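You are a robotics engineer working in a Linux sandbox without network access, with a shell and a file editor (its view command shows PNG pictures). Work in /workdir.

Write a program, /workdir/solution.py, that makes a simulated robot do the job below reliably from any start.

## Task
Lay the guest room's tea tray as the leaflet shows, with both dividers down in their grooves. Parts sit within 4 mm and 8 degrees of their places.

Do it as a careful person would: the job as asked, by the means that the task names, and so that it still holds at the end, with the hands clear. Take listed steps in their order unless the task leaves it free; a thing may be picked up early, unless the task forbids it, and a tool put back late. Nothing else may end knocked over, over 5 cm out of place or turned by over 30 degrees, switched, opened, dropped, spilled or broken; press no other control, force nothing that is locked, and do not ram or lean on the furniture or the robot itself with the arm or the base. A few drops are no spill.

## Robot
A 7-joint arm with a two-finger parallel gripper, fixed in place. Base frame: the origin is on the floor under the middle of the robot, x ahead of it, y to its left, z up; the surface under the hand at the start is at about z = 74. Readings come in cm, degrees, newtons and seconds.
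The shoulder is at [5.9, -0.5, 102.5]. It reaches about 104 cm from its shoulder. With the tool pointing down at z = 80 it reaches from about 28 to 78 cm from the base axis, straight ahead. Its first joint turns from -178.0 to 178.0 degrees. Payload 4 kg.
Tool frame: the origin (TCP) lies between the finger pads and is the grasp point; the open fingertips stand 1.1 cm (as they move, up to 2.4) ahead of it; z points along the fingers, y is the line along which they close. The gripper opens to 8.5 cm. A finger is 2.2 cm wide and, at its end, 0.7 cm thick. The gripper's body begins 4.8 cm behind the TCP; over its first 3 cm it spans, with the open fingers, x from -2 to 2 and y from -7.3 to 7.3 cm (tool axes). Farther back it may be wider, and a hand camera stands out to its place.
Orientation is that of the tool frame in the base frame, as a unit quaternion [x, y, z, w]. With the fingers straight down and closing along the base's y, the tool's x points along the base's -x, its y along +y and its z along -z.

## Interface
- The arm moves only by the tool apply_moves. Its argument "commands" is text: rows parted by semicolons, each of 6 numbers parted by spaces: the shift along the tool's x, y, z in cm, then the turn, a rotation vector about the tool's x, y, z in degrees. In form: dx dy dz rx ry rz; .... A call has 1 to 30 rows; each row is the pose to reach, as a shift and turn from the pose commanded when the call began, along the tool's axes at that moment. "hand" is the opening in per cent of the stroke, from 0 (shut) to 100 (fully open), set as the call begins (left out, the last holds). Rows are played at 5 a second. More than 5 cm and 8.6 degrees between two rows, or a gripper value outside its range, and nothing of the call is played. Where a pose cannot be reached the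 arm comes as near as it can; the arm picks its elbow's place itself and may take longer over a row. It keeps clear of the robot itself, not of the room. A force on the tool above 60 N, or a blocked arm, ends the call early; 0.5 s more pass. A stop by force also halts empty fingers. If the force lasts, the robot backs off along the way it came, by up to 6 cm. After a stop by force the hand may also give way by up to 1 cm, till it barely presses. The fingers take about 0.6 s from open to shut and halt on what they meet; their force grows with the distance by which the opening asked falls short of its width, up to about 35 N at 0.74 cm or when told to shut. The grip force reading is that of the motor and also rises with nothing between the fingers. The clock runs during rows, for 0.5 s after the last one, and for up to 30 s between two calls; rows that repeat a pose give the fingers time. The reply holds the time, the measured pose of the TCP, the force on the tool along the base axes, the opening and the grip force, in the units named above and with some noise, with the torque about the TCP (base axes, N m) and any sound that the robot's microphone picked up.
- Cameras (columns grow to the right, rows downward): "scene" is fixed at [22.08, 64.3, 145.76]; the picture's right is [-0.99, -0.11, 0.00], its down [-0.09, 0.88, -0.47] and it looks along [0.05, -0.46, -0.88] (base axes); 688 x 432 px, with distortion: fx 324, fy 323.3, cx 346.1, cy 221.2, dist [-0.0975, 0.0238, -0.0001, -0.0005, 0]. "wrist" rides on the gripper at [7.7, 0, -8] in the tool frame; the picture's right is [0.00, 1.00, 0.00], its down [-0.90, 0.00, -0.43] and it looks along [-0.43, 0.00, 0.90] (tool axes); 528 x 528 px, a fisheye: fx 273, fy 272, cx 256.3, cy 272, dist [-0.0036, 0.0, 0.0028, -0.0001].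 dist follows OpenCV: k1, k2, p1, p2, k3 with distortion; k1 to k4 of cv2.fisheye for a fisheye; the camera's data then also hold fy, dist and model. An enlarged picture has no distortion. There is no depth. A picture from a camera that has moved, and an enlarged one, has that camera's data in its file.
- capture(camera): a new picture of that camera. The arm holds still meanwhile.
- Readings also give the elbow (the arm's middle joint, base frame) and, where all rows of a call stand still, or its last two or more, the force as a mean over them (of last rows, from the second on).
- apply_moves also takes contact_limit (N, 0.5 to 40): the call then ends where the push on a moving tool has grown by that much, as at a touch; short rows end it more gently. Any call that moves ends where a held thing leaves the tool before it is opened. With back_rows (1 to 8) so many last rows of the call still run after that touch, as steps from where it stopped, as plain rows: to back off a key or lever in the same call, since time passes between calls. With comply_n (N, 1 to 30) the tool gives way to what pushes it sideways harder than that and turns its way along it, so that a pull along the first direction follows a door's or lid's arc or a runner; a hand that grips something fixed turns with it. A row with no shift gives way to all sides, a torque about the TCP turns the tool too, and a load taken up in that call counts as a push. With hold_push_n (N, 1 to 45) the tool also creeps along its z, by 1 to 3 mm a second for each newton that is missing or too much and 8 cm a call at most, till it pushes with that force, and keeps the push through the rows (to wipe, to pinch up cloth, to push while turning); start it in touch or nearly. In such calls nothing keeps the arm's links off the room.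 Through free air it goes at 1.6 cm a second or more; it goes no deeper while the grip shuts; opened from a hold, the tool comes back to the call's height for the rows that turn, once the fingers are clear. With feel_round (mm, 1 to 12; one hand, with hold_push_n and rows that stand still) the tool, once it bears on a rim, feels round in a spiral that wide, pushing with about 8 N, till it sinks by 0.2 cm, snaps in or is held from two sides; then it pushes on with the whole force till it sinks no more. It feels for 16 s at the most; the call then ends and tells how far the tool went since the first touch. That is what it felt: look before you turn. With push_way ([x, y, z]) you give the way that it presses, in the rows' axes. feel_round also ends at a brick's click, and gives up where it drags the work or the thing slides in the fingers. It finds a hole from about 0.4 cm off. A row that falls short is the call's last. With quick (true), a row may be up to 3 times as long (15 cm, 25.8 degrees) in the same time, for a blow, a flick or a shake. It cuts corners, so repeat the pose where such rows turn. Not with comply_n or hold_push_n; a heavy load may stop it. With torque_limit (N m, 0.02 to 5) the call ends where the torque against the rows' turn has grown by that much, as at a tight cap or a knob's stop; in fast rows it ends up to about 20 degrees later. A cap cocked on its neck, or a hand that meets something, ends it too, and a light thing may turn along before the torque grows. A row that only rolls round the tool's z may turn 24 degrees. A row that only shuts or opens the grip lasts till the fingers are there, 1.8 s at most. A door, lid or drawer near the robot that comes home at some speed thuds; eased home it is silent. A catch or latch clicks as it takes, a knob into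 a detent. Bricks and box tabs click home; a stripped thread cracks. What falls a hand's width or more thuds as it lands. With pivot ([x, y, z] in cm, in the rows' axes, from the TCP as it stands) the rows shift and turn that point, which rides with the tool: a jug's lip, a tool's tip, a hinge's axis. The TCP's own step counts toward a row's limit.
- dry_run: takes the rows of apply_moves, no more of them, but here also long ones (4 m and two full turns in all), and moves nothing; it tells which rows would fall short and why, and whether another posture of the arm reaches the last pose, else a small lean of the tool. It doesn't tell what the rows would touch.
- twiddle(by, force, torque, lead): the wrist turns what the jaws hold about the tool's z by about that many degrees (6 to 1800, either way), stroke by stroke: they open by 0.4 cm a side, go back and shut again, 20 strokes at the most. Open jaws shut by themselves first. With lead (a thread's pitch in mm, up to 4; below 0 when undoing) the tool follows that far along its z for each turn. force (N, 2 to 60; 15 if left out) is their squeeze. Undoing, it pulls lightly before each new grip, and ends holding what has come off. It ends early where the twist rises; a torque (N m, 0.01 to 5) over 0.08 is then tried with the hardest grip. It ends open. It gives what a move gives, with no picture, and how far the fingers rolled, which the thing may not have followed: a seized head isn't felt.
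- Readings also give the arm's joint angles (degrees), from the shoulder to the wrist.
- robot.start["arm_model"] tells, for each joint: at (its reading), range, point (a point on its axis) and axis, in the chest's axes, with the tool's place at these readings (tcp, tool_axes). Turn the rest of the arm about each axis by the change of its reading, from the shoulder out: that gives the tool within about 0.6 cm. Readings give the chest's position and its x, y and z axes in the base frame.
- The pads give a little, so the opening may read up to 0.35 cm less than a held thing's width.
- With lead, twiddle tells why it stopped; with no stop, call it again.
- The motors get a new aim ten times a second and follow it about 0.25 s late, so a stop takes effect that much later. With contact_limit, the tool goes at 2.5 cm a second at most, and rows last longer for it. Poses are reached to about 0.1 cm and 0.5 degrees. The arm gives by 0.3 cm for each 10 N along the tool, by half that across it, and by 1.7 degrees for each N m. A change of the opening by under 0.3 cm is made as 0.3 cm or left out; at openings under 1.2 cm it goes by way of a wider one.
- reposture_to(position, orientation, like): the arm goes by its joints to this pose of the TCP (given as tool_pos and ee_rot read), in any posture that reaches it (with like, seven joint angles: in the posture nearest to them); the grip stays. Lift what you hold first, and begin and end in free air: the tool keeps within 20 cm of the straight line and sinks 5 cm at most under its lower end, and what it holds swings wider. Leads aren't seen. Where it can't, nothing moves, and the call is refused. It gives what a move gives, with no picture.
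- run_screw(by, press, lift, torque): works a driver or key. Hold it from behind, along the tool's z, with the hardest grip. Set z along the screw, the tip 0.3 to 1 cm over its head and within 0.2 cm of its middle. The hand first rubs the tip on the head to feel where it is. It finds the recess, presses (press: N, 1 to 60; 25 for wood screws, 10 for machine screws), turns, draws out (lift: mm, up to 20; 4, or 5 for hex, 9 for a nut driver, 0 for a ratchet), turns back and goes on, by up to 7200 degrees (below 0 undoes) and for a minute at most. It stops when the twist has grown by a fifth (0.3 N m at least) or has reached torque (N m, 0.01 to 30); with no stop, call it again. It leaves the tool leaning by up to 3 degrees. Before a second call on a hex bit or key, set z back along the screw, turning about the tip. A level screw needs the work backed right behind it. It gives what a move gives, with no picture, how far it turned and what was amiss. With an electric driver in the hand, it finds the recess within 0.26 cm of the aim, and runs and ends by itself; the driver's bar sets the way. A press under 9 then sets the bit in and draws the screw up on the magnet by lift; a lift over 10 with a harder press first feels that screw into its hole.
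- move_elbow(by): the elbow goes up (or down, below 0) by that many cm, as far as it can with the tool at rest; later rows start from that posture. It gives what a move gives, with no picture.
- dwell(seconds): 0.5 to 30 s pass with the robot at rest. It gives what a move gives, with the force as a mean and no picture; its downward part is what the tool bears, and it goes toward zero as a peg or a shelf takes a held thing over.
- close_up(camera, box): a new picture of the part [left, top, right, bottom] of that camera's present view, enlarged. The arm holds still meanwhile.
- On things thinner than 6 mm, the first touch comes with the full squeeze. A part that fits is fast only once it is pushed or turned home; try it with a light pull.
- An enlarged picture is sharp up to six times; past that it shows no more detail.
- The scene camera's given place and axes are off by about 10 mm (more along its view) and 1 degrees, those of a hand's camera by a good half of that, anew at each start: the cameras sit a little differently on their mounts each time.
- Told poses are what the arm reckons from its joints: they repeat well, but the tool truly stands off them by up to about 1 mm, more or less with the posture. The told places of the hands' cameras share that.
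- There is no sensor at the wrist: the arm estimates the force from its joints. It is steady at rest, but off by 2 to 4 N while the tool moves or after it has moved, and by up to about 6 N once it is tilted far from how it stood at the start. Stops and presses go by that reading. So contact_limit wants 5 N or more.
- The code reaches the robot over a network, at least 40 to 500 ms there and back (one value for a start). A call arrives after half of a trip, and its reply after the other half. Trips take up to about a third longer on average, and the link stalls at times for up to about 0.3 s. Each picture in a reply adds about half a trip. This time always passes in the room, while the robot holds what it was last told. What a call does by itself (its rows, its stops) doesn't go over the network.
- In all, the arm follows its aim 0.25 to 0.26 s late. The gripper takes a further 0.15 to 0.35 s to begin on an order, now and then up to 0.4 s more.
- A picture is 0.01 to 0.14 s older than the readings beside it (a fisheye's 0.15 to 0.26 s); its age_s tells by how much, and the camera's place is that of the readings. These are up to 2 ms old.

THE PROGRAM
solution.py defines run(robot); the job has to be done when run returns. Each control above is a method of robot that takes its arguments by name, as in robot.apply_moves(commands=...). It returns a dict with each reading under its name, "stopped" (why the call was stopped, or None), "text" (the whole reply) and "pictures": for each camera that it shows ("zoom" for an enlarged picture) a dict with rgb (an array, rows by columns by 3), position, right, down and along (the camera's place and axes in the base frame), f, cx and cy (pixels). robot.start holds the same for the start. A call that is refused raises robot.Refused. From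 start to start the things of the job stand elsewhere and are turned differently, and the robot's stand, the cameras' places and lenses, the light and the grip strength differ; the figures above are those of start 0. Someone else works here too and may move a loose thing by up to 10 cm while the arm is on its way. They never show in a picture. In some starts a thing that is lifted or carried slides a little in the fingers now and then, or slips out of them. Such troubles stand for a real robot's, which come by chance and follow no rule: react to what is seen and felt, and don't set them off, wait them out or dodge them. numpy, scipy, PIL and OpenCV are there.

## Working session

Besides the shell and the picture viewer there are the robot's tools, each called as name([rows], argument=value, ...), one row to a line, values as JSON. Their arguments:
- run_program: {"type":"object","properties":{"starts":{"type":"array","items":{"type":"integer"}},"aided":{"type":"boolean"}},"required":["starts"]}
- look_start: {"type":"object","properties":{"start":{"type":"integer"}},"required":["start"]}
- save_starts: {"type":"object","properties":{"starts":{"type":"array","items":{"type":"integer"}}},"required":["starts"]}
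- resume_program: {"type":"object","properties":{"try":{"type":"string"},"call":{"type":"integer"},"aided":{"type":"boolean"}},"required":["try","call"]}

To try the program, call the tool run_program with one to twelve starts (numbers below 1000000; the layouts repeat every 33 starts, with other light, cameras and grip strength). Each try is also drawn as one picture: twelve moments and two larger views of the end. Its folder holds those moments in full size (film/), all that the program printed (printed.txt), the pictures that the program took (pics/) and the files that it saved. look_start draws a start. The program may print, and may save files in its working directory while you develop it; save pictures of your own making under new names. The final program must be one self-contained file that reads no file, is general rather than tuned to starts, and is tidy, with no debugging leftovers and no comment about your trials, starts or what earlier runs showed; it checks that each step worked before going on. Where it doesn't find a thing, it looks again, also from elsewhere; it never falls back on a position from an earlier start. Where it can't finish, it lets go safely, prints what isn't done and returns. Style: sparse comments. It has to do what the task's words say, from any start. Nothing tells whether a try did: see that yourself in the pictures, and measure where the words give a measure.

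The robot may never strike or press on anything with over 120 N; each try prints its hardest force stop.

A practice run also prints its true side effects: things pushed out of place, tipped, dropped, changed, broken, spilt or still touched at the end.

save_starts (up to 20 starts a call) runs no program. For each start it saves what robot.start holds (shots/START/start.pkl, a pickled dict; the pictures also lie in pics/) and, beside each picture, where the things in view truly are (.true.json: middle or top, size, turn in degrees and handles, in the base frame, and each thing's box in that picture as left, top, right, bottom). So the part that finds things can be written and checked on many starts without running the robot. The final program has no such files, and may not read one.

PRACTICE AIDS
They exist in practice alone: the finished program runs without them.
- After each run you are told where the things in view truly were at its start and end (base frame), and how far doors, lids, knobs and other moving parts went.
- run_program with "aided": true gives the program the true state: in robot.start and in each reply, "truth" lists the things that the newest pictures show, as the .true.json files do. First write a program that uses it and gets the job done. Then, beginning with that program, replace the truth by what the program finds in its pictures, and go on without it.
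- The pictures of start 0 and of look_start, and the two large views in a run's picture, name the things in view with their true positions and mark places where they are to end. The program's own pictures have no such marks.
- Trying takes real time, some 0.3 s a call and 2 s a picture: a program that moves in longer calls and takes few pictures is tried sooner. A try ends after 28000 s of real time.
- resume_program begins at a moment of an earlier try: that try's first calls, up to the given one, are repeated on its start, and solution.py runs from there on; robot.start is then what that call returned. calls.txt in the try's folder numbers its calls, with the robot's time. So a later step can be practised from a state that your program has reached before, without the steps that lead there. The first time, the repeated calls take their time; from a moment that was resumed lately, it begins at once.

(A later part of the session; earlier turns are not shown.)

```bash
cd /workdir; cat dev/p3*.py
```

```text
# ---------------------------------------------------------------- pictures

COARSE = 3


def camera_pose(picture):
    axes = np.stack([picture['right'], picture['down'], picture['along']], 1)
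    return pose(picture['position'], Rotation.from_matrix(axes).as_matrix())


class View:
    """An enlarged, and so undistorted, picture of the hand's camera."""

    def __init__(self, picture, hand=()):
        self.image = picture['rgb'].astype(np.float32)
        self.told = self.pose = camera_pose(picture)
        self.f, self.centre = picture['f'], np.array([picture['cx'], picture['cy']])
        self.hand = list(hand)
        self.blurs, self.white, self.news = {}, None, None

    @property
    def eye(self):
        return self.pose[:3, 3]

    def project(self, points):
        seen = apply(inv(self.pose), points)
        return seen[..., :2] / np.maximum(seen[..., 2:], .1) * self.f + self.centre

    def scale(self, points):
        """Pixels per cm."""
        return self.f / np.maximum((points - self.eye) @ self.pose[:3, 2], .1)

    def shows(self, points, solids=(), grow=-.08):
        pixels = self.project(points)
        ok = (pixels > 4).all(1) & (pixels < np.array(self.image.shape[1::-1]) - 5).all(1)
        for solid, margin in [(s, .15) for s in self.hand] + [(s, grow) for s in solids]:
            if ok.any():
                ok[ok] = ~solid.hides(points[ok], self.eye, margin)
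        return ok

    def discount(self, known):
        """Notes how far each pixel is news: not the colour of a known thing on its line of sight."""
        small = self.blurred(1.4)[::COARSE, ::COARSE]
        pixels = COARSE * grid(*map(np.arange, small.shape[:2]))[:, ::-1]
        ends = apply(self.pose, 80 * np.c_[(pixels - self.centre) / self.f, np.ones(len(pixels))])
        self.news = np.ones(small.shape[:2], np.float32)
        for shape, T in known:
            covered = np.any([solid.hides(ends, self.eye, .3) for solid in placed(shape.solids, T)], 0)
            covered = covered.reshape(self.news.shape)
            for colour in set(shape.paint):
                self.news[covered] *= 1 - self.likeness(small[covered], colour, 1)

    def blurred(self, sigma):
        level = max(0, round(2 * np.log2(sigma / .7)))
        if level not in self.blurs:
            self.blurs[level] = cv2.GaussianBlur(self.image, (0, 0), .7 * 2 ** (level / 2))
        return self.blurs[level]

    def balance(self, board_points=None):
        """Takes the picture's white point from the blue of the board."""
        if board_points is not None and len(board_points) > 20:
            blue = chroma(sample(self.blurred(2), self.project(board_points)[None])[0])
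        else:
            rgb = self.blurred(2)[::5, ::5].reshape(-1, 3)
            blue = chroma(rgb[rgb.mean(1) >= min(60, rgb.mean())])
            warmth = blue @ [1, -1]
            blue = blue[warmth < np.percentile(warmth, 1) + .25]
        self.white = np.median(blue, 0) + [.17, -.18]

    def likeness(self, rgb, colour, washed_out=0.):
        """From 0 to 1. Glare shifts light colours or washes them out; then they count as much as given."""
        hue, tolerance, least, most = COLOURS[colour]
        glare = np.clip((rgb[..., :2].min(-1) - 195) / 35, 0, 1) * (colour in (YELLOW, WOOD))
        tint = chroma(rgb) - self.white
        off = np.abs(wrap(np.degrees(np.arctan2(tint[..., 1], tint[..., 0])) - hue)) - 20 * glare
        depth = norm(tint)
        alike = np.prod(np.clip([(tolerance - off) / 8, (depth - least) / .1, (most - depth) / .1], -.5, .5) + .5, 0)
        return np.maximum(alike, washed_out * glare).astype(np.float32)


def chroma(rgb):
    return np.log((rgb[..., ::2] + 6) / (rgb[..., 1:2] + 6))


def sample(image, pixels):
    pixels = pixels.astype(np.float32)
    return cv2.remap(image, pixels[..., 0], pixels[..., 1], cv2.INTER_LINEAR)


def visible_edges(view, shape, T, solids):
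    """The shape's edge points that the view shows, their normals in the picture, and which are polar."""
    edges = shape.outline(apply(inv(T), view.eye))
    edges = edges[view.shows(apply(T, edges[:, 0]), solids)]
    pixels = view.project(apply(T, edges[:, 0]))
    along = view.project(apply(T, edges[:, 0] + .01 * edges[:, 1])) - pixels
    normals = unit(along)[:, ::-1] * [1, -1]
    darker = view.project(apply(T, edges[:, 0] + .01 * edges[:, 4])) - pixels
    normals[(darker * normals).sum(1) < 0] *= -1
    long_enough = norm(along) > .003 * view.scale(apply(T, edges[:, 0]))
    return edges[long_enough, 0], normals[long_enough], edges[long_enough, 4].any(1)


def visible_skin(view, shape, T, solids):
    facing = (unit(apply(inv(T), view.eye) - shape.skin) * shape.normals).sum(1)
    ok = (facing > .25) & view.shows(apply(T, shape.skin), solids)
    return apply(T, shape.skin[ok]), shape.paint[ok], facing[ok]


def find_edges(view, points, normals, polar, reach):
    """Searches across each edge point for a step in the picture. Gives its pixel and its contrast."""
    pixels = view.project(points)
    step = np.maximum(reach * view.scale(points) / 10, .35)
    ticks, each = np.arange(-12, 13), np.arange(len(points))
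    profile = sample(view.blurred(np.median(step)),
                     pixels[:, None] + normals[:, None] * (ticks * step[:, None])[..., None])
    drop = profile[:, :-2] - profile[:, 2:]
    strength = np.where(polar[:, None], drop.sum(2) / 3 ** .5, norm(drop))
    peaks = (strength[:, 1:-1] >= strength[:, :-2]) & (strength[:, 1:-1] > strength[:, 2:])
    best = (peaks * np.sqrt(strength[:, 1:-1].clip(0)) * np.exp(-(ticks[2:-2] / 11) ** 2)).argmax(1)
    a, b, c = (strength[each, best + k] for k in range(3))
    offset = (ticks[2:-2][best] + np.clip(.5 * (a - c) / np.minimum(a - 2 * b + c, -1e-6), -1, 1)) * step
    contrast = peaks[each, best] * b / np.minimum(step, 1.5) / (profile[each, best + 2].mean(1) + 40)
    return pixels + normals * offset[:, None], contrast


def match_edges(views, shape, T, solids, reach):
    matches = []
    for view in views:
        points, normals, polar = visible_edges(view, shape, T, solids)
        if len(points) > 3:
            found, contrast = find_edges(view, apply(T, points), normals, polar, reach)
            matches.append((view, points, normals, found, np.clip(contrast / .06 - .3, 0, 1)))
    return matches


def misfit(matches, T):
    return np.concatenate([((view.project(apply(T, points)) - found) * normals).sum(1) / view.scale(apply(T, points))
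                           for view, points, normals, found, _ in matches])


def robust_step(residual, x, weights, sigma, spreads):
    """One outlier-proof Gauss-Newton step; x is drawn to zero with the given spreads."""
    r = residual(x)
    J = np.stack([(residual(x + 1e-4 * e) - r) / 1e-4 for e in np.eye(len(x))], 1)
    prior, dx = 1 / np.square(spreads), np.zeros(len(x))
    for widen in (2.5, 1.8, 1.3, 1, 1):
        w = weights / (1 + ((r + J @ dx) / (sigma * widen)) ** 2) ** 2 / (2 * sigma) ** 2
        dx = -np.linalg.solve(J.T @ (w[:, None] * J) + np.diag(prior), J.T @ (w * r) + prior * x)
    return x + dx


def fit_pose(views, shape, start, solids=(), reaches=(.5, .4, .3, .2, .15), spreads=(1, 1, 1, 10, 10, 10),
             joint=None):
    """Draws the shape's edges onto those in the views.

    The spreads tell how far it may shift along and turn about the axes of the joint's frame.
    """
    def moved(x):
        return joint @ nudged(pose(), x) @ inv(joint) @ start

    x, joint = np.zeros(6), pose(start[:3, 3]) if joint is None else joint
    for reach in reaches:
        matches = match_edges(views, shape, moved(x), solids, reach)
        if matches:
            weights = np.concatenate([m[4] for m in matches])
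            x = robust_step(lambda y: misfit(matches, moved(y)), x, weights, reach / 4, spreads)
    return moved(x)


def calibrate(views, shape, start):
    """Finds how the camera really sits on the hand, from a target found in each view alone. Gives both poses."""
    def place(x):
        mount = nudged(pose(), x[:6])
        for view in views:
            view.pose = view.told @ mount
        return mount, nudged(start, x[6:])

    x, matches = np.zeros(12), []
    for view in views:
        alone = sweep([view], shape, start, 1, [])[0]
        alone = fit_pose([view], shape, alone, (), (1, .8, .5, .3), (1, 1, 1, 1, 1, 1))
        matches += match_edges([view], shape, alone, (), .3)
    for reach in (6, 3, 1.5, .8, .5, .5, .3, .3, .2, .2):
        if reach < 1:
            matches = match_edges(views, shape, place(x)[1], (), reach)
        weights = np.concatenate([m[4] for m in matches]) / 10
        x = robust_step(lambda y: misfit(matches, place(y)[1]), x, weights, reach / 4,
                        [1, 1, 1, 1, 1, 1, 5, 5, .03, .02, .02, 10])
    return place(x)


def edge_support(views, shape, T, solids=()):
    """The share of the visible edge points that the views confirm, and their number."""
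    good = []
    for match in match_edges(views, shape, T, solids, .25):
        tolerance = .08 + 1.2 / match[0].scale(T[:3, 3])
        good.append(match[4] * np.exp(-(misfit([match], T) / tolerance) ** 2))
    count = sum(map(len, good))
    return (np.concatenate(good).sum() / (count + 5) if good else 0.), count


def colour_support(views, shape, T, solids=()):
    """How well the views show the shape's colours where they should be."""
    sums = np.zeros((len(COLOURS), 2))
    for view in views:
        points, paint, facing = visible_skin(view, shape, T, solids)
        for colour in set(paint):
            rgb = sample(view.blurred(1), view.project(points[paint == colour])[None])[0]
            sums[colour] += view.likeness(rgb, colour, .6) @ facing[paint == colour], facing[paint == colour].sum()
    sums[shape.colour] *= 3
    return sums[:, 0].sum() / (sums[:, 1].sum() + 1)


def true_to_handle(views, shape, T, solids):
    """The pose turned about the thing's own axis to where the views show its handle, if it has one."""
    def evidence(T):
        white = colour_support(views, shape.handle, T, solids + [shape.handle.body.at(T)])
        return .5 * white + (edge_support(views, shape.handle, T, solids)[0] if white > .3 else 0)

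    return max((T @ pose(R=rot('z', angle)) for angle in range(0, 360, 3)), key=evidence) if shape.handle else T


# ---------------------------------------------------------------- searching

class Plan:
    """A view laid out on a level plane: cells along the base's x and y about a centre."""

    def __init__(self, view, centre, cells, cell):
        self.view, self.centre, self.cells, self.cell = view, np.array(centre, float), cells, cell
        ticks = np.arange(-cells, cells + 1) * cell
        self.points = grid(ticks, ticks, [0.]).reshape(len(ticks), len(ticks), 3) + centre
        self.shown = view.shows(self.points.reshape(-1, 3)).reshape(len(ticks), -1)
        self.image = sample(view.blurred(max(.7, .5 * cell * view.scale(self.centre))), view.project(self.points))

    def cells_of(self, points):
        eye = self.view.eye
        on_plane = eye + (points - eye) * ((self.centre[2] - eye[2]) / (points[:, 2:] - eye[2]))
        return (on_plane - self.centre)[:, :2] / self.cell + self.cells

    def colours(self, colour):
        return self.view.likeness(self.image, colour) * self.shown

    def edges(self):
        return edge_layers(self.image) * self.shown


def edge_layers(image):
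    """Edge strength for eight directions of the edge's normal."""
    gx, gy = (cv2.Sobel(image, -1, *order) / (image.mean(2, keepdims=True) + 40) for order in ((0, 1), (1, 0)))
    xx, yy, xy = (gx * gx).sum(2), (gy * gy).sum(2), (gx * gy).sum(2)
    power = xx + yy + 1e-6
    power_max = cv2.dilate(power, np.ones((3, 3), np.uint8))
    strength = np.clip(np.sqrt(power) / .6, 0, 1) * np.sqrt(power / power_max)
    return np.array([strength * (((xx - yy) * np.cos(a) + 2 * xy * np.sin(a)) / power).clip(0) ** 2
                     for a in np.arange(8) * np.pi / 4], np.float32)


def normal_bins(along):
    """The layers of the edges that run in these directions, given in rows and columns."""
    return np.rint(np.arctan2(along[..., 0], -along[..., 1]) * 8 / np.pi).astype(int) % 8


def smooth(layer, cells):
    return cv2.GaussianBlur(layer.astype(np.float32), (0, 0), cells)


def peaks(score, points, count, apart):
    """The points of the highest scores, no two of them close together."""
    found = []
    while len(found) < count and score.max() > .01:
        found.append(points[np.unravel_index(score.argmax(), score.shape)])
        score = score * (norm(points - found[-1]) > apart)
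    return found


def tray_hints(view, centre):
    """Places where the tray's colour shows amid the board's."""
    plan = Plan(view, centre, 75, .8)
    return peaks(smooth(plan.colours(TRAY), 7) * smooth(plan.colours(BLUE), 16), plan.points, 2, 10)


def hints(views, shape, centre, radius, likely):
    """Places about the centre where a patch of the shape's colour shows, or for a cup its rim."""
    cell = .3
    height = 6.4 if shape.colour == WHITE else min(.7 * shape.size[2], 4.5)
    plans = [Plan(view, centre + height * UP, int(radius / cell), cell) for view in views]
    seen = np.maximum(sum(plan.shown for plan in plans), 1)
    disc = cv2.getStructuringElement(cv2.MORPH_ELLIPSE, (31, 31))

    def patches(colour):
        total = 0
        for plan in plans:
            layer = smooth(plan.colours(colour), 1.5)
            layer -= cv2.dilate(cv2.morphologyEx(layer, cv2.MORPH_OPEN, disc), disc[::3, ::3])
            total += layer.clip(0) * sample(plan.view.news, plan.view.project(plan.points) / COARSE)
        return smooth(total / seen, 5)

    score = patches(shape.colour)
    if shape.colour == WHITE:
        edges, out = sum(plan.edges() for plan in plans) / seen, circle(2.75)
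        bins = normal_bins(np.cross(UP, out))
        score = .25 * score + np.mean([np.roll(edges[b], -np.round(o[:2] * 2.8 / cell).astype(int), (0, 1))
                                       for b, o in zip(bins, out)], 0)
    elif WHITE in shape.paint:
        score = (score + .1) * (patches(WHITE) + .3) - .03
    return peaks(score * likely(plans[0].points), plans[0].points, 6, 3.5)


def sweep(views, shape, start, span, solids):
    """Tries all headings and small shifts about the start pose. Gives the two likeliest poses."""
    shifts, top = 14, apply(start, shape.skin)[:, 2].max()
    headings = np.arange(0, span, 5 if shape.cell > .3 else 10)
    poses = [nudged(start, np.array([0, 0, 0, 0, 0, h])) for h in headings]
    sums = np.zeros((2, len(poses), 2 * shifts + 1, 2 * shifts + 1))
    counts = np.full((2, len(poses), 1, 1), 10.)
    cells = shifts + int((norm(shape.hull).max() + 3) / shape.cell)
    for view in views:
        plan = Plan(view, [*start[:2, 3], top], cells, shape.cell)
        paints = sorted(set(shape.paint))
        layers = plan.edges(), np.array([plan.colours(c) * (.5 + .5 * (c == shape.colour)) for c in paints])
        windows = [np.lib.stride_tricks.sliding_window_view(m, sums.shape[2:], (1, 2)) for m in layers]
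        for k, T in enumerate(poses):
            edges = shape.outline(apply(inv(T), view.eye))[::2]
            edges = edges[view.shows(apply(T, edges[:, 0]), solids)]
            at = plan.cells_of(apply(T, edges[:, 0]))
            bins = normal_bins(plan.cells_of(apply(T, edges[:, 0] + .01 * edges[:, 1])) - at)
            skin, paint, _ = (a[::2] for a in visible_skin(view, shape, T, solids))
            for m, (layer, cell) in enumerate([(bins, at), (np.searchsorted(paints, paint), plan.cells_of(skin))]):
                cell = np.round(cell).astype(int) - shifts
                ok = ((cell >= 0) & (cell < windows[m].shape[1])).all(1)
                sums[m, k] += windows[m][layer[ok], cell[ok, 0], cell[ok, 1]].sum(0)
                counts[m, k] += ok.sum()
    score = sums[0] / counts[0] + .35 * sums[1] / counts[1]
    found = []
    for _ in range(min(2, len(poses))):
        k, i, j = np.unravel_index(score.argmax(), score.shape)
        found.append(pose([(i - shifts) * shape.cell, (j - shifts) * shape.cell, 0]) @ poses[k])
        score[np.abs(wrap((headings - headings[k]) * 360 / span)) < 50] = 0
    return found


def tumble(views, shape, centre, span, solids):
    """Poses of any tilt within the span of the centre that account best for the colours and edges seen."""
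    cell, paints = .5, sorted(set(shape.paint))
    reach = np.ceil((span + norm(shape.hull).max()) / cell).astype(int)
    voxels = centre + cell * grid(*[np.arange(-n, n + 1) for n in reach])
    buried = np.min([solid.distance(voxels) for solid in solids], 0) < -.8
    pick = np.linspace(0, len(shape.skin) - 1, min(len(shape.skin), 140)).astype(int)
    edges = shape.edges[np.linspace(0, len(shape.edges) - 1, 110).astype(int)]
    points, skin = np.vstack([shape.skin[pick], edges[:, 0]]), len(pick)
    faces = np.stack([np.vstack([shape.normals[pick], edges[:, k]]) for k in (2, 3)])
    colour_layers = 8 + np.searchsorted(paints, shape.paint[pick])
    shown = [view.shows(voxels, solids) for view in views]

    def evidence(view, blur):
        small = view.blurred(1.4)[::COARSE, ::COARSE]
        lines = [2.2 * blur * smooth(layer, blur) for layer in edge_layers(small)]
        return np.array([line.clip(0, 1) - .3 - .1 * blur for line in lines]
                        + [view.likeness(small, colour, .6) * (.3 + .7 * view.news) - .35 for colour in paints], np.float32)

    def scores(turns, places, layers):
        R, total = turns.as_matrix().astype(np.float32), 0
        world = points.astype(np.float32) @ R.transpose(0, 2, 1) + (places - centre)[:, None].astype(np.float32)
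        voxel = np.ravel_multi_index((np.rint(world / cell).astype(int) + reach).T, 2 * reach + 1, mode='clip').T
        for view, mask, layer in zip(views, shown, layers):
            axes = view.pose[:3, :3].astype(np.float32)
            seen = (world + (centre - view.eye).astype(np.float32)) @ axes
            flat = seen[..., :2] / seen[..., 2:]
            along = edges[:, 1].astype(np.float32) @ (R.transpose(0, 2, 1) @ axes)
            along = along[..., :2] - flat[:, skin:] * along[..., 2:]
            which = np.c_[np.tile(colour_layers, (len(R), 1)), normal_bins(along[..., ::-1])]
            column, row = np.rint((flat * view.f + view.centre) / COARSE).astype(int).transpose(2, 0, 1)
            facing = ((unit(view.eye - places)[:, None] @ R)[:, 0] @ faces.transpose(0, 2, 1)).max(0)
            weight = np.c_[facing[:, :skin].clip(0), (facing[:, skin:] > .15) * np.hypot(*along.T).T.clip(0, 1)]
            votes = layer.ravel()[np.ravel_multi_index((which, row, column), layer.shape, mode='clip')]
            total += (votes * weight * mask[voxel] - .15 * buried[voxel]).sum(1)
        return total

    rng, kept, brood = np.random.default_rng(0), 100, 16
    turns, places = Rotation.from_quat(rng.normal(size=(8000, 4))), centre + rng.uniform(-1, 1, (8000, 3)) * span
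    best = scores(turns, places, [evidence(view, 3) for view in views]).argsort()[-kept:]
    for step in np.geomspace(1, .1, 20):
        parents = np.repeat(best, brood)
        change = step * rng.normal(size=(len(parents), 6)) * (np.arange(len(parents)) % brood > 0)[:, None]
        turns, places = Rotation.from_rotvec(.35 * change[:, 3:]) * turns[parents], places[parents] + .8 * change[:, :3]
        score = scores(turns, places, [evidence(view, .8 + 2 * step) for view in views])
        best = score.reshape(kept, brood).argmax(1) + brood * np.arange(kept)
    found = []
    for k in best[np.argsort(-score[best])]:
        T = pose(places[k], turns[k].as_matrix())
        if all(np.dot(offset(shape, T, other), (12, 1)) > 15 for other in found):
            found.append(T)
    return found[:5]
```

```bash
cd /workdir; cat dev/p5*.py
```

```text
# ---------------------------------------------------------------- what is known of the room

TABLE = 74.
TOP = TABLE + Board.size[2]
TRAY_SHAPE, BOARD, RACK, DIVIDER, POT, BISCUIT, CUP = Tray(), Board(), Rack(), Divider(), Pot(), Biscuit(), Cup()
TEA, COFFEE, SUGAR = Carton('tea carton', GREEN), Carton('coffee carton', BROWN), Carton('sugar carton', YELLOW)


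def resting(shape, R, point, floor):
    return pose([*point[:2], floor - (shape.hull @ R[2]).min()], R)


class Slot:
    """A part's place in the tray's frame. Depth is how far it sinks below the rim around it."""

    def __init__(self, name, shape, x, y, floor, rim, heading=0):
        self.name, self.shape, self.depth = name, shape, rim - floor
        self.pose = resting(shape, rot('z', heading), (x, y), floor)

    def holds(self, T):
        off = T[:3, 3] - self.pose[:3, 3]
        play = .4 if self.shape is DIVIDER else .26
        return norm(off[:2]) < play and abs(off[2]) < .33 and offset(self.shape, T, self.pose)[1] < 4.5


# In the leaflet's order.
SLOTS = [Slot('left divider', DIVIDER, -2.6, 5.8, 2, 5), Slot('right divider', DIVIDER, 2.6, 5.8, 2, 5),
         Slot('tea carton', TEA, -5.2, 5.8, 2, 7), Slot('coffee carton', COFFEE, 0, 5.8, 2, 7),
         Slot('sugar carton', SUGAR, 5.2, 5.8, 2, 7),
         Slot('left milk pot', POT, -12.4, 5.8, .8, 1.5), Slot('right milk pot', POT, 12.4, 5.8, .8, 1.5),
         Slot('left biscuit carton', BISCUIT, -2.4, -5, 1, 1.5, 90),
         Slot('right biscuit carton', BISCUIT, 2.4, -5, 1, 1.5, 90),
         Slot('left cup', CUP, -9.8, -4.8, 1.1, 1.5, 180), Slot('right cup', CUP, 9.8, -4.8, 1.1, 1.5)]


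class Part:
    """Its pose is None while it is held or lost. Views are the close pictures of it as it lies."""

    def __init__(self, shape):
        self.shape, self.pose, self.last_seen, self.slot, self.views = shape, None, None, None, []

    def lose(self, point=None):
        self.last_seen = self.pose[:3, 3] if point is None else point
        self.pose, self.slot, self.views = None, None, []


class Room:
    def __init__(self):
        self.tray = self.board = self.rack = None
        self.parts = [Part(slot.shape) for slot in SLOTS]

    def floors(self):
        floors = [Solid((0, 0, TABLE - 5), (400, 400, 10))]
        for shape, T in ((BOARD, self.board), (TRAY_SHAPE, self.tray), (RACK, self.rack)):
            floors += placed(shape.solids[:2], T) if T is not None else []
        return floors

    def part_solids(self, but=None):
        return [s for p in self.parts if p is not but and p.pose is not None for s in placed(p.shape.solids, p.pose)]

    def things(self, but=None):
        """What stands up from the floors. The space behind the board is left to the leaflet."""
        if self.board is None:
            return []
        leaflet = Solid((-4, 0, 0), (50, 10, 32)).at(pose((0, 31, 10.5), rot('x', -30)))
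        return placed(TRAY_SHAPE.solids[2:], self.tray) + [leaflet.at(self.board)] + self.part_solids(but)

    def hiding(self, point, but=None):
        return near(self.floors()[2:] + placed(TRAY_SHAPE.solids[2:], self.tray) + self.part_solids(but), point, 13)

    def floors_at(self, point, doubt=1.2):
        """The heights on which a thing at about this point may lie."""
        around = np.vstack([NONE, doubt * circle(1, 1)]) + point * [1, 1, 0]
        tops = [(s.pose[2, 3] + s.half[2], s) for s in self.floors()]
        return set(np.max([np.where(s.distance(around + top * UP) < .01, top, 0) for top, s in tops], 0))

    def goal(self, slot):
        return self.tray @ slot.pose

    def seats(self, shape):
        """The grooves and wells that take a thing of this shape."""
        rack = [self.rack @ pose((x, 0, 3.1)) for x in (-1.8, 1.8) if self.rack is not None and shape is DIVIDER]
        return rack + [self.goal(slot) for slot in SLOTS if type(slot.shape) is type(shape)]

    def known(self):
        things = [(TRAY_SHAPE, self.tray), (RACK, self.rack)] + [(part.shape, part.pose) for part in self.parts]
        return [(shape, T) for shape, T in things if T is not None]

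    def on_tray(self, part):
        return (np.abs(apply(inv(self.tray), part.pose[:3, 3])) < np.array(TRAY_SHAPE.size) / 2)[:2].all()

    def loose(self, shape):
        return [p for p in self.parts if p.shape is shape and p.slot is None and p.pose is not None]

    def loose_near(self, part):
        """The part itself and its loose neighbours, the nearest first."""
        apart = {p: norm((p.pose - part.pose)[:2, 3]) for p in self.parts if p.slot is None and p.pose is not None}
        return sorted((p for p in apart if apart[p] < 13), key=apart.get)

    def missing(self):
        return [slot for slot in SLOTS if all(part.slot is not slot for part in self.parts)]

    def free_spots(self, shoulder, but):
        """The emptiest places on the board that are easy to reach."""
        spots = apply(self.board, grid(spread(-33, 33, 2), spread(-11, 11, 2), [1.]))
        room = np.min([solid.distance(spots) for solid in self.floors()[2:] + self.things(but)], 0)
        score = np.minimum(room, 11) - .12 * np.abs(norm((spots - shoulder)[:, :2]) - 52)
        return peaks(np.where(room > 5, score + 10, 0), spots, 2, 20)


class Eyes:
    """Finds the tray and the parts with the hand's camera, and keeps the room up to date."""

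    def __init__(self, arm, room, planner):
        self.arm, self.room, self.planner = arm, room, planner
        self.refuted = []

    def view(self, centre, side, height, radius, ahead=1., lean=0):
        """Looks at a point from above, with the camera turned by side from straight outward."""
        for lean in range(lean, 50, 4):
            R = rot('z', self.arm.bearing(centre)) @ rot('y', -lean) @ rot('z', side) @ DOWN
            goal = pose(centre - R @ [ahead, 0, height], R)
            if self.arm.reaches(goal, REACH - 2):
                break
        self.arm.untangle()
        self.arm.follow(self.planner.route(goal))
        return self.look(centre, radius)

    def look(self, centre, radius):
        view = self.arm.look(centre, radius)
        if self.room.board is None:
            view.balance()
        else:
            points = apply(self.room.board, grid(spread(-38, 38, 1.5), spread(-16, 16, 1.5), [0.]))
            view.balance(points[view.shows(points, self.room.floors()[2:] + self.room.things())])
        return view

    def sides(self):
        """Two sides to look from, the nearer first."""
        first = 90 if self.arm.reading['joint angles'][6] > 0 else -90
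        return first, -first

    def spot_tray(self, view, centre):
        for hint in tray_hints(view, centre):
            start = sweep([view], TRAY_SHAPE, pose(hint), 360, [])[0]
            T = fit_pose([view], TRAY_SHAPE, start, (), (1.5, 1.2, 1, .7, .5, .4), (2, 2, 2, .1, .1, 5))
            if edge_support([view], TRAY_SHAPE, T)[0] > .45:
                return pose([*T[:2, 3], TOP], rot('z', turn_of(T[:3, :3])[2]))
        return None

    def tray_guesses(self):
        here = self.arm.pose[:3, 3] * [1, 1, 0] + TOP * UP
        yield self.spot_tray(self.look(apply(self.arm.pose, (4, 0, 30)), 45), here)
        for swing in (0, 30, -30, 60, -60, 90, -90):
            centre = self.arm.shoulder * [1, 1, 0] + rot('z', self.arm.bearing(here) + swing) @ [52, 0, TOP]
            yield self.spot_tray(self.view(centre, 90, 36, 36, 6), centre)

    def set_up(self):
        """Finds the tray, calibrates the camera on it, and finds the board, the rack and the parts."""
        room = self.room
        for guess in self.tray_guesses():
            if guess is None:
                continue
            views = [self.view(apply(guess, UP), side, height, 15, ahead, lean) for side, height, ahead, lean
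                     in ((135, 24, 5, 0), (45, 15, 3, 0), (0, 24, 5, 20), (-45, 20, 7, 0), (-135, 16, 4, 0))]
            mount, tray = calibrate(views, TRAY_SHAPE, guess)
            if edge_support(views, TRAY_SHAPE, tray)[0] > .58:
                break
        else:
            raise Trouble('the tray was not found')
        self.arm.mount, room.tray, room.board = mount, tray, tray @ pose((0, -2.5, 0))
        wide = self.overview(-90)
        self.arm.mount, room.tray = calibrate(views + wide, TRAY_SHAPE, tray)
        room.board = fit_pose(wide, BOARD, room.board, room.floors()[2:], (3, 2, 1.2, .7, .4), (3, 3, .01, .01, .01, 3))
        self.search_all(wide)

    def overview(self, side):
        centres = list(apply(self.room.board, [(x, 0, 2) for x in (-31, 0, 31)]))
        if norm(centres[0] - self.arm.pose[:3, 3]) > norm(centres[2] - self.arm.pose[:3, 3]):
            centres.reverse()
        return [self.view(centre, side, 27, 22, 2) for centre in centres]

    def lost(self):
        return [part for part in self.room.parts if part.pose is None]

    def search_all(self, views):
        """Searches the whole board, from more sides while something is missing."""
        centre = self.room.board[:3, 3]
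        for side in (None, 90, 0):
            if side is not None:
                views = views + self.overview(side)
            if self.room.rack is None:
                self.room.rack = self.search(RACK, views, centre, 45)
            for part in self.lost():
                part.pose = self.search(part.shape, views, centre, 54)
            if not self.lost():
                break

    def find_lost(self, needed):
        """Looks for newly lost parts where they were last seen, then everywhere; so too for a needed shape."""
        fresh = [part for part in self.lost() if part.last_seen is not None]
        for part in fresh:
            centre, part.last_seen, first = part.last_seen, None, self.sides()[0]
            ground = np.array([*centre[:2], TOP + 2])
            views = [self.view(ground, side, max(21, centre[2] - TOP + 9), 17, -1) for side in (1.3 * first, 0, -1.3 * first)]
            self.follow_tray(views)
            if part.shape is DIVIDER:
                self.follow_rack(views, centre)
            part.pose = self.search(part.shape, views, centre, 17)
            part.views = views if part.pose is not None else []
        if any(part.pose is None for part in fresh) or not self.room.loose(needed):
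            views = self.overview(-90)
            self.follow_tray(views)
            self.search_all(views)

    def likely(self, points):
        """How likely a part that is looked for lies at each point."""
        points = points * [1, 1, 0] + (TOP + .5) * UP
        floors = self.room.floors()
        weight = np.clip(1 - floors[1].distance(points) / 20, 0, 1)
        for solid in floors[2:]:
            weight *= np.where(solid.distance(points) < 1.5, .5, 1)
        for solid in self.room.part_solids():
            weight *= solid.distance(points * [1, 1, 0] + solid.pose[2, 3] * UP) > .5
        return weight

    def search(self, shape, views, centre, radius):
        """The pose of a thing of this shape that is not yet accounted for, or None."""
        best, found = .55, None
        for showing, guesses in self.guesses(shape, views, centre, radius):
            for T in guesses:
                hiding = self.room.hiding(T[:3, 3])
                T = self.settle(shape, showing, T, hiding)
                score = self.credit(shape, showing, T, hiding)
                if score > best:
                    best, found = score, true_to_handle(showing, shape, T, hiding)
            if best > 1.19:
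                break
        return found

    def credit(self, shape, views, T, hiding):
        """How well the views bear out a pose; nothing where a thing could not lie so."""
        room = self.room
        edges, colours = edge_support(views, shape, T, hiding)[0], colour_support(views, shape, T, hiding)
        score = edges + .5 * min(colours, .7)
        middle = T[None, :3, 3]
        if score < .9 or colours < .25 or clearance(middle, room.part_solids()) < .3 or clearance(middle, room.floors()[4:]) < .05:
            return 0
        hull = apply(T, shape.hull)
        if clearance(hull, room.floors() + room.things()) > .9 or clearance(hull, room.floors()[:4]) < -.9:
            return 0
        mimics_rack = shape is DIVIDER and abs(T[2, 0]) > .9 and clearance(middle, room.floors()[4:]) < .8
        refuted = sum(other is shape and np.dot(offset(shape, T, wrong), (12, 1)) < 15 for other, wrong in self.refuted)
        return score - .25 * (mimics_rack + refuted)

    def guesses(self, shape, views, centre, radius):
        """Batches of poses worth a closer look, with the views that show them: seated, level, then tumbled."""
        room = self.room
        lifts = (0, .7, 1.4, 2.1, 2.8) if shape is DIVIDER else [0]
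        yield views, [raised(seat, lift) for seat in room.seats(shape) for lift in lifts]
        for view in views:
            view.discount(room.known())
        places = hints(views, shape, np.array([*centre[:2], TOP]), radius, self.likely)
        for (R, span), hint in itertools.product(shape.rests, places):
            showing = [view for view in views if view.shows(hint[None])[0]]
            for floor in room.floors_at(hint, 2) if showing else ():
                yield showing, sweep(showing, shape, resting(shape, R, hint, floor), span, room.hiding(hint))
        for hint in places[:2] + [centre] + places[2:4] if shape is not RACK else ():
            showing = [view for view in views if view.shows(hint[None])[0]]
            if len(showing) > 1:
                half = max(hint[2] - TOP, 9) / 2
                middle = np.array([*hint[:2], TOP + half])
                solids = room.floors()[:2] + room.hiding(middle)
                yield showing, tumble(showing, shape, middle, np.array([3.5, 3.5, half]), solids)

    def settle(self, shape, views, start, hiding):
        """Fits a thing that lies about. Where it sits in a seat or lies level, it is set exactly so."""
        T = fit_pose(views, shape, start, hiding, (.6, .5, .4, .3, .2, .15), (1, 1, .4, 7, 7, 10))
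        starts = [(resting(shape, nudged(T, np.r_[NONE, np.degrees(np.cross(T[:3, :3] @ R[2], UP))])[:3, :3], T[:3, 3], floor),
                   (1, 1, .01, .01, .01, 10))
                  for R in shape.levels for floor in self.room.floors_at(T[:3, 3], .8) if T[2, :3] @ R[2] > .99]
        if shape is DIVIDER:
            starts += [(seat @ pose(R=R), (.05, .05, .02, .2, .2, .3)) for seat in self.room.seats(shape) for R in shape.alike]
        best = edge_support(views, shape, T, hiding)[0] - .05, T
        for level, spreads in starts:
            if norm(level[:3, 3] - T[:3, 3]) < 1.1 and norm(turn_of(level[:3, :3] @ T[:3, :3].T)) < 9:
                level = fit_pose(views, shape, level, hiding, (.4, .3, .2, .15), spreads)
                best = max(best, (edge_support(views, shape, level, hiding)[0], level), key=lambda fit: fit[0])
        return best[1]

    def refit(self, part, view, keep=True):
        """Renews a part's pose with one more view. The part is lost where that view does not confirm it."""
        hiding = self.room.hiding(part.pose[:3, 3], part)
        views = part.views + [view]
        T = true_to_handle(views, part.shape, self.settle(part.shape, views, part.pose, hiding), hiding)
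        support, count = edge_support([view], part.shape, T, hiding)
        if support < .5 * count / (count + 5):
            self.refuted.append((part.shape, part.pose))
            part.lose()
        else:
            part.pose, part.views = T, (part.views + [view] * keep)[-4:]
        return part.pose is not None

    def check_around(self, wanted):
        """Makes sure that the wanted part, the loose parts near it and the tray still lie where they were."""
        view = self.view(wanted.pose[:3, 3], self.sides()[0], 21, 17)
        self.follow_tray([view])
        lost = self.lost()
        for part in self.room.parts:
            if part.pose is not None and part.slot is None:
                points = apply(part.pose, part.shape.hull)
                if view.shows(points, self.room.hiding(part.pose[:3, 3], part)).mean() > .75:
                    self.refit(part, view, part is wanted)
        if self.lost() != lost:
            raise Trouble('something has been moved')

    def tell_ends(self, part):
        """Looks at a fallen cup from both ends, since its mouth and its base are alike from above."""
        centre, hiding = part.pose[:3, 3], self.room.hiding(part.pose[:3, 3], part)
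        side = np.degrees(np.arctan2(part.pose[1, 2], part.pose[0, 2])) - self.arm.bearing(centre)
        self.arm.grip(OPEN)
        views = [self.view(centre, np.clip(wrap(side + half), -140, 140), 12, 8, -9) for half in (0, 180)]
        fits = [self.settle(CUP, views, part.pose @ pose(R=rot('x', half)), hiding) for half in (0, 180)]
        part.pose = max(fits, key=lambda T: edge_support(views, CUP, T, hiding)[0])
        part.views = part.views + views

    def follow_rack(self, views, centre):
        """Finds the rack again if the views show that it is no longer where it was."""
        room, before = self.room, self.room.rack
        if before is not None and any(view.shows(before[None, :3, 3])[0] for view in views):
            if colour_support(views, RACK, before, room.part_solids()) < .55:
                room.rack = None
                found = self.search(RACK, views, centre, 17)
                room.rack = before if found is None else found

    def tray_in(self, views, held=(), reaches=(.4, .3, .2, .15)):
        """The tray's pose as these views show it, or None where they show that it is not there.

        Past a held part it is measured from the hand, which may stand off a little in any way.
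        """
        hiding = self.room.part_solids() + list(held)
        freedom = ((.1, .1, .1, .3, .3, .3), self.arm.pose) if held else ((.3, .3, .01, .01, .01, .4), None)
        T = fit_pose(views, TRAY_SHAPE, self.room.tray, hiding, reaches, *freedom)
        support, count = edge_support(views, TRAY_SHAPE, T, hiding)
        return self.room.tray if count < 25 else T if support > .35 else None

    def follow_tray(self, views):
        """Finds the tray again if the views show that it was moved; the parts on it went along."""
        room = self.room
        tray = self.tray_in(views, reaches=(.8, .5, .3, .2))
        if tray is not None and norm(tray[:3, 3] - room.tray[:3, 3]) < .45:
            return
        views = [self.view(apply(room.tray, UP), side, 28, 26, 3) for side in self.sides()]
        guesses = (self.spot_tray(view, room.tray[:3, 3]) for view in views)
        guess = next((guess for guess in guesses if guess is not None), room.tray)
        tray = fit_pose(views, TRAY_SHAPE, guess, (), (.8, .5, .3, .2), (1, 1, .01, .01, .01, 3))
        if edge_support(views, TRAY_SHAPE, tray)[0] < .35:
            raise Trouble('the tray was not found again')
        for part in room.parts:
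            if part.slot is not None:
                part.pose = tray @ inv(room.tray) @ part.pose
        room.tray = tray

    def inspect(self, part, slot):
        """Measures a part against its slot from two sides, and counts it as laid where it sits well."""
        room, shape, goal = self.room, part.shape, self.room.goal(slot)
        side = np.clip(self.arm.twist(self.arm.pose), -100, 100)
        views = [self.view(goal[:3, 3], s, 14, 8, -2.5) for s in (side, side - np.copysign(110, side))]
        hiding = room.hiding(goal[:3, 3], part)
        goal = min((goal @ pose(R=R) for R in shape.alike), key=lambda T: norm((T - part.pose).ravel()))
        fits, free, level = [], (.3, .3, .3, 5, 5, 5), (.3, .3, .002, .02, .02, 5)
        for start, spreads in ((part.pose, free), (goal, free), (goal, level)):
            T = fit_pose(views, shape, start, hiding, (.5, .4, .3, .2, .15, .1), spreads)
            support, count = edge_support(views, shape, T, hiding)
            fits.append((support + 6 * (spreads is level) / (count + 5), support, T))
        _, support, T = max(fits, key=lambda fit: fit[0])
        part.pose = true_to_handle(views, shape, T, hiding)
        tray = self.tray_in(views)
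        if support > .55 and tray is not None and slot.holds(inv(tray) @ part.pose):
            part.slot = slot
        elif support > .7:
            part.slot, part.views = None, views
        else:
            part.lose()

    def review(self):
        """Looks over the laid tray, and inspects again whatever does not seem to sit as it did."""
        room = self.room
        views = [self.view(apply(room.tray, (x, 0, 4)), side, 19, 13) for x, side in ((-7, 70), (0, 0), (7, -70))]
        self.follow_tray(views)
        tray = self.tray_in(views)
        for part in room.parts:
            if part.slot is not None:
                hiding = room.hiding(part.pose[:3, 3], part)
                T = fit_pose(views, part.shape, part.pose, hiding, (.4, .3, .2, .15), (.3, .3, .05, 1, 1, 5))
                if tray is None or edge_support(views, part.shape, T, hiding)[0] < .45 or not part.slot.holds(inv(tray) @ T):
                    self.inspect(part, part.slot)
```

```bash
cd /workdir; cat dev/p4*.py dev/p6*.py
```

```text
# ---------------------------------------------------------------- the arm

OPEN = 8.5
UPPER_ARM, FOREARM, WRIST_TO_TCP = 42.1, 31.4, 31.
REACH = 72.3
HOUSINGS = [Solid((0, 0, -23), (8, 8, 26.4), 4), Solid((8.1, 0, -9.5), (3.4, 2.8, 3.2)),
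            Solid((-4, 0, -10), (2.4, 4, 3.7)), Solid((5.7, 0, -14.8), (4.6, 9.2, 2.8))]


class Trouble(Exception):
    """A step did not work; the part has to be looked for and tried again."""


def tip_ahead(opening):
    return np.sqrt(5.715 ** 2 - (opening / 2 - .49) ** 2) - 3.25


def finger_solids(opening):
    def link(a, b, width):
        way = np.subtract(b, a)
        return Solid((0, *np.add(a, b) / 2), (width, 1.3, norm(way) + 1), R=rot('x', -np.degrees(np.arctan2(*way))))

    half, tip = opening / 2, tip_ahead(opening)
    finger = [Solid((0, half + .375, tip - 1.9), (2.2, .75, 3.8)), Solid((0, half + .65, tip - 2.3), (1.5, 1.3, 3.4)),
              Solid((0, half + 1.55, tip - 5), (2.8, 3.1, 2)),
              link((5.5 + .17 * half, -7 - .4 * half), (half + 2.5, tip - 5.1), 2.8),
              link((1.3, -7.7), (half + .8, tip - 4.7), 3.9)]
    return finger + [s.at(pose(R=rot('z', 180))) for s in finger] + [Solid((0, 0, -7.4), (4, 7, 5.2))]


@functools.lru_cache(None)
def hand_points(opening):
    return np.vstack([s.surface(1.1) for s in finger_solids(opening)[:2] + finger_solids(opening)[5:7]]
                     + [s.surface(2) for s in finger_solids(opening) + HOUSINGS[1:]] + [HOUSINGS[0].surface(3.5)])


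def heading_and_lean(T):
    """Splits a tool's orientation into a heading about the upright and a lean that follows it."""
    z, w = Rotation.from_matrix(T[:3, :3] @ DOWN).as_quat()[2:]
    heading = 2 * np.degrees(np.arctan2(z, w))
    return heading, turn_of(T[:3, :3] @ DOWN @ rot('z', -heading))


def backed(T, distance):
    return T @ pose(-distance * UP)


class Arm:
    def __init__(self, robot):
        self.robot, self.reading = robot, robot.start
        joints = robot.start['arm_model']['point']
        self.shoulder = np.array([*joints[0][:2], joints[1][2]]) + robot.start['chest position']
        self.lens = robot.start['pictures']['wrist']
        self.camera = inv(self.pose) @ camera_pose(self.lens)
        self.mount, self.fell_short = pose(), False

    @property
    def pose(self):
        return pose(self.reading['tool_pos'], Rotation.from_quat(self.reading['ee_rot']).as_matrix())

    @property
    def opening(self):
        return self.reading['opening']

    @property
    def squeezes(self):
        return self.reading['gripper_force'] > 1.5 and self.opening > .05

    def bearing(self, point):
        return np.degrees(np.arctan2(*(point - self.shoulder)[1::-1]))

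    def wrist(self, T):
        return T[:3, 3] - WRIST_TO_TCP * T[:3, 2]

    def twist(self, T):
        """About what the last joint reads at this pose."""
        return wrap(heading_and_lean(T)[0] - self.bearing(self.wrist(T)))

    def posture(self, T):
        """The joint angles that reach this pose with the elbow on top."""
        way = self.wrist(T) - self.shoulder
        span, bearing = norm(way), self.bearing(self.wrist(T))
        sides = np.array([UPPER_ARM, FOREARM])
        bends = np.degrees(np.arccos(np.clip((span ** 2 + sides ** 2 - sides[::-1] ** 2) / (2 * span * sides), -1, 1)))
        upper, fore = angle_between(way, UP) + bends * [-1, 1]
        hand = (rot('z', bearing) @ rot('y', fore)).T @ T[:3, :3]
        roll, spin = np.degrees(np.arctan2([hand[1, 2], hand[2, 1]], [hand[0, 2], -hand[2, 0]]))
        return np.array([bearing, upper, 0, fore - upper, -roll, angle_between(hand[:, 2], UP), wrap(180 - spin)])

    def reaches(self, T, limit=REACH):
        """Whether the arm gets there without stretching straight or flipping its wrist."""
        way = self.wrist(T) - self.shoulder
        if not 28 < norm(way) < limit or norm(way[:2]) < 18:
            return False
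        roll, bend = self.posture(T)[4:6]
        return bend < 112 and np.cos(np.radians(roll)) * np.sin(np.radians(bend)) > .15

    def eased(self, T, limit=REACH):
        """The pose, leaned about the TCP as far as it takes to reach it."""
        way = (T[:3, 3] - self.shoulder) * [1, 1, 0]
        axis = np.cross(unit(way), UP) * np.sign(norm(way) - 45)
        leaned = (nudged(T, np.r_[NONE, angle * axis]) for angle in range(60))
        return next((G for G in leaned if self.reaches(G, limit)), T)

    def way_to(self, goal, pace=4.4):
        """Poses on the straight line to the goal, turning the way that the last joint allows."""
        here = self.pose
        (first, lean), (_, last_lean) = heading_and_lean(here), heading_and_lean(goal)
        wound = self.bearing(self.wrist(here)) + self.reading['joint angles'][6]
        first, last = wound + wrap(first - wound), self.bearing(self.wrist(goal)) + self.twist(goal)
        turning = np.hypot(last - first, norm(last_lean - lean)) + min(abs(last - first), norm(last_lean - lean)) / 2
        count = int(max(norm(goal[:3, 3] - here[:3, 3]) / pace, turning / min(8, 3 * pace))) + 1
        return [pose(here[:3, 3] + t * (goal[:3, 3] - here[:3, 3]),
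                     turn(lean + t * (last_lean - lean)) @ rot('z', first + t * (last - first)) @ DOWN)
                for t in np.arange(1, count + 1) / count]

    def follow(self, poses, pace=4.5, **options):
        """Moves through the poses by at most pace a row. Gives why the arm stopped early, if it did."""
        dense = [self.pose]
        for goal in poses:
            last = dense[-1]
            step = np.r_[goal[:3, 3] - last[:3, 3], turn_of(goal[:3, :3] @ last[:3, :3].T)]
            count = int(max(norm(step[:3]) / pace, norm(step[3:]) / 8.1)) + 1
            dense += [nudged(last, step * k / count) for k in range(1, count + 1)]
        dense = dense[1:]
        while dense:
            rows = [inv(self.pose) @ T for T in dense[:29]]
            text = '; '.join(' '.join(f'{v:.3f}' for v in (*T[:3, 3], *turn_of(T[:3, :3]))) for T in rows + rows[-1:])
            try:
                self.reading = self.robot.apply_moves(commands=text, **options)
            except self.robot.Refused as refusal:
                raise Trouble(f'a move was refused: {refusal}')
            self.fell_short |= 'out of reach' in self.reading['text']
            if self.reading['stopped']:
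                return self.reading['stopped']
            dense = dense[29:]
        return None

    def is_at(self, T):
        return norm(self.pose[:3, 3] - T[:3, 3]) < .55

    def untangle(self):
        """After falling short or flipping its wrist, the arm takes up its usual posture again, high up."""
        if self.fell_short or self.reading['joint angles'][5] < 0:
            R = rot('z', self.bearing(self.pose[:3, 3]))
            high = pose(self.shoulder + R @ [42, 0, 8], R @ DOWN)
            self.follow([raised(self.pose, max(high[2, 3] - self.pose[2, 3] - 15, 0)), pose(high[:3, 3], self.pose[:3, :3])])
            with contextlib.suppress(self.robot.Refused):
                self.reading = self.robot.reposture_to(
                    position=high[:3, 3].tolist(), orientation=Rotation.from_matrix(high[:3, :3]).as_quat().tolist(),
                    like=self.posture(high).tolist())
            self.fell_short = False

    def grip(self, opening):
        hand = float(np.clip(100 * opening / OPEN, 0, 100))
        for _ in range(2):
            self.reading = self.robot.apply_moves(commands='0 0 0 0 0 0', hand=round(hand, 1))
            if not self.reading['stopped']:
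                break

    def look(self, centre, radius):
        """An enlarged picture of what lies within the radius of a point."""
        seen = apply(inv(self.pose @ self.camera @ self.mount), centre)
        pixel = self.lens['f'] * np.arctan2(norm(seen[:2]), seen[2]) * unit(seen[:2]) + [self.lens['cx'], self.lens['cy']]
        half = max(self.lens['f'] * np.arctan(radius / norm(seen)), 44)
        size = np.array(self.lens['rgb'].shape[1::-1])
        pixel = np.clip(pixel, half, size - half)
        reply = self.robot.close_up(camera='wrist', box=[int(v) for v in (*(pixel - half), *(pixel + half))])
        view = View(reply['pictures']['zoom'], [s.at(self.pose) for s in finger_solids(self.opening)])
        view.pose = view.told @ self.mount
        return view


# ---------------------------------------------------------------- planning grasps and routes

GAP, TIGHT_GAP = .9, .45
STEEPEST, HOVER = 62, 5.5
# How far a part may slide down in the fingers on its way without touching anything.
SAG = 2.4

Transfer = collections.namedtuple('Transfer', 'cost grasp gap goal', defaults=[np.inf, None, None, None])


class Grasp:
    """The tool's pose in a part's frame."""

    def __init__(self, shape, hold, y, z):
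        x = np.cross(y, z)
        self.shape, self.width, self.cost = shape, hold.width, hold.cost
        self.pose = pose(hold.point + hold.aside * x + (hold.bite - tip_ahead(hold.width)) * z, np.stack([x, y, z], 1))

    def opening(self, gap):
        return round(min(self.width + 2 * gap, OPEN), 1)

    def tips(self):
        """Points on the ends of the fingers, in the part's frame."""
        across = np.outer((-1, 1), self.width / 2 + np.array([.3, .75])).ravel()
        return apply(self.pose, grid((-1.1, 0, 1.1), across, [tip_ahead(self.width)]))

    def fits(self):
        return clearance(apply(self.pose, hand_points(self.opening(TIGHT_GAP))), self.shape.solids) > .25


@functools.lru_cache(None)
def grasps(shape):
    return [Grasp(shape, hold, y, z) for hold in shape.holds for y in (hold.axis, -hold.axis)
            for z in turn(np.outer(np.arange(0, 360, 7.5), hold.axis)) @ (-UP if abs(hold.axis[2]) < .5 else ALONG)]


def fall(tips, limit, solids):
    """How far above their goal the fingertips have to stop to stay clear; inf if that is over the limit."""
    return next((height for height in spread(0, limit, .05) if clearance(tips + height * UP, solids) > .22), np.inf)


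class Planner:
    def __init__(self, arm, room):
        self.arm, self.room, self.failed = arm, room, []

    def failure(self, tool, message):
        """The trouble met at a pose of the tool; other poses are preferred from now on."""
        self.failed.append(tool)
        return Trouble(message)

    def cost_at(self, T, grasp, gap, floors, things):
        """How awkward it is to take or leave a part with the tool at this pose; inf where it cannot be done."""
        arm, twist = self.arm, max(abs(self.arm.twist(T)), abs(self.arm.posture(T)[6]))
        if twist > 150 or not all(map(arm.reaches, (T, raised(T, grasp.shape.rise + 1), backed(T, HOVER)))):
            return np.inf
        opened = hand_points(grasp.opening(gap))
        points = apply(T, np.vstack([opened, hand_points(grasp.width)]))
        above = clearance(points, floors)
        if above < .03 or clearance(points, things) < .15:
            return np.inf
        room = clearance(np.vstack([apply(backed(T, back), opened) for back in (1, 4.5, 8)]), things)
        if room < .25:
            return np.inf
        failures = sum(norm((T - F)[:2, 3]) < 2.5 and norm((T - F)[:3, :3]).max() < .35 for F in self.failed)
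        glancing = max(angle_between((T @ arm.camera)[:3, 2], -UP) - 55, 0)
        return 40 * max(1.2 - room, 0) + 100 * max(.2 - above, 0) + .2 * max(twist - 100, 0) + 120 * failures + 2 * glancing

    def transfer(self, part, start, goals):
        """The easiest way to bring a part from a pose to one of the goals."""
        shape, options = part.shape, grasps(part.shape)
        floors, things = self.room.floors(), self.room.things(part)
        ways, tips = np.array([grasp.pose[:3, 2] for grasp in options]), np.array([grasp.tips for grasp in options])
        known = {}

        def rough_costs(T, among, sink):
            leans = np.degrees(np.arccos(np.clip(-ways @ T[2, :3], -1, 1)))
            ok = among & (leans < STEEPEST)
            for solid in near(floors + things, T[:3, 3], 7):
                ok[ok] = solid.distance(apply(raised(T, sink), tips[ok])).min(1) > .03
            return np.where(ok, .5 * leans + .01 * leans ** 2, np.inf)

        def cost_at(T, grasp, gap):
            key = (T.round(2) + 0).tobytes(), grasp.width, gap
            if key not in known:
                known[key] = self.cost_at(T, grasp, gap, floors, near(things, T[:3, 3], 35))
            return known[key]

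        costs = rough_costs(start, True, 0) + [grasp.cost for grasp in options]
        costs = costs + [rough_costs(goal, costs < np.inf, shape.sink) for goal in goals]
        best = Transfer()
        for g, k in zip(*np.unravel_index(costs.argsort(None), costs.shape)):
            if costs[g, k] >= best.cost:
                break
            grasp, first, last = options[k], start @ options[k].pose, goals[g] @ options[k].pose
            cost, gap = min((cost_at(first, grasp, GAP), GAP), (cost_at(first, grasp, TIGHT_GAP) + 12, TIGHT_GAP))
            cost += costs[g, k]
            if cost < best.cost and grasp.fits:
                height = fall(apply(goals[g], tips[k]), shape.sink, near(floors + things, last[:3, 3], 7))
                if height < np.inf:
                    cost += cost_at(raised(last, height), grasp, shape.slack)
                    cost += .04 * abs(self.arm.twist(last) - self.arm.twist(first))
                    best = Transfer(cost, grasp, gap, goals[g]) if cost < best.cost else best
        return best

    def into(self, part, start, slot):
        return self.transfer(part, start, [self.room.goal(slot) @ pose(R=R) for R in part.shape.alike])

    def stopover(self, part, slot):
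        """A transfer to a free spot from where the part is easier to lay."""
        shape, best = part.shape, Transfer()
        spots = self.room.free_spots(self.arm.shoulder, part)
        for R, span in shape.rests:
            for spot, heading in itertools.product(spots, range(0, span, 45)):
                T = resting(shape, rot('z', heading) @ R, spot, TOP)
                first = self.transfer(part, part.pose, [T @ pose(R=alike) for alike in shape.alike])
                if first.cost < best.cost:
                    cost = first.cost + self.rest_of_way(part, T, slot)
                    best = first._replace(cost=cost) if cost < best.cost else best
            if best.cost < 350:
                break
        return best

    def rest_of_way(self, part, T, slot):
        """What it costs to lay a part from a free spot, at once or after it has been set upright there."""
        cost = self.into(part, T, slot).cost
        if cost == np.inf and T[2, :3] @ part.shape.rests[0][0][2] < .9:
            upright = [resting(part.shape, rot('z', a) @ part.shape.rests[0][0], T[:3, 3], TOP) for a in range(0, 360, 60)]
            cost = 200 + self.transfer(part, T, upright).cost
        return min(cost, 900)

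    def route(self, goal, load=None):
        """Poses that lead to the goal: a load goes low over what is known, the empty hand over everything."""
        arm = self.arm
        points, solids = hand_points(round(arm.opening, 1)), self.room.floors() + self.room.things()
        if load is None:
            solids = [Solid(TOP * UP, (400, 400, 18.6))] + [s for s in solids if s.pose[2, 3] + s.half[2] > TOP + 9]
        pace, margin = 4.4 if load is None else 2.2, 1.1
        poses = [arm.pose] + arm.way_to(goal, pace)

        def moving(T):
            return apply(T, points) if load is None else np.vstack([apply(T, points), apply(T, load) - (SAG - margin) * UP])

        def height(T):
            around = near(solids, T[:3, 3], 25)
            lifts = (lift for lift in np.arange(0, 20, .4) if clearance(moving(arm.eased(raised(T, lift))), around) > margin)
            return T[2, 3] + next(lifts, 20)

        heights = np.array([height(T) for T in poses])
        apart = np.abs(np.subtract.outer(range(len(poses)), range(len(poses))))
        heights = (heights - (.7 * pace) * np.maximum(apart - 1, 0)).max(1)
        free = min(heights[0] - poses[0][2, 3], 6)
        return ([raised(poses[0], free)] * int(free > .1 and arm.reaches(raised(poses[0], free)))
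                + [arm.eased(raised(T, z - T[2, 3])) for T, z in zip(poses, heights)] + [goal])
```

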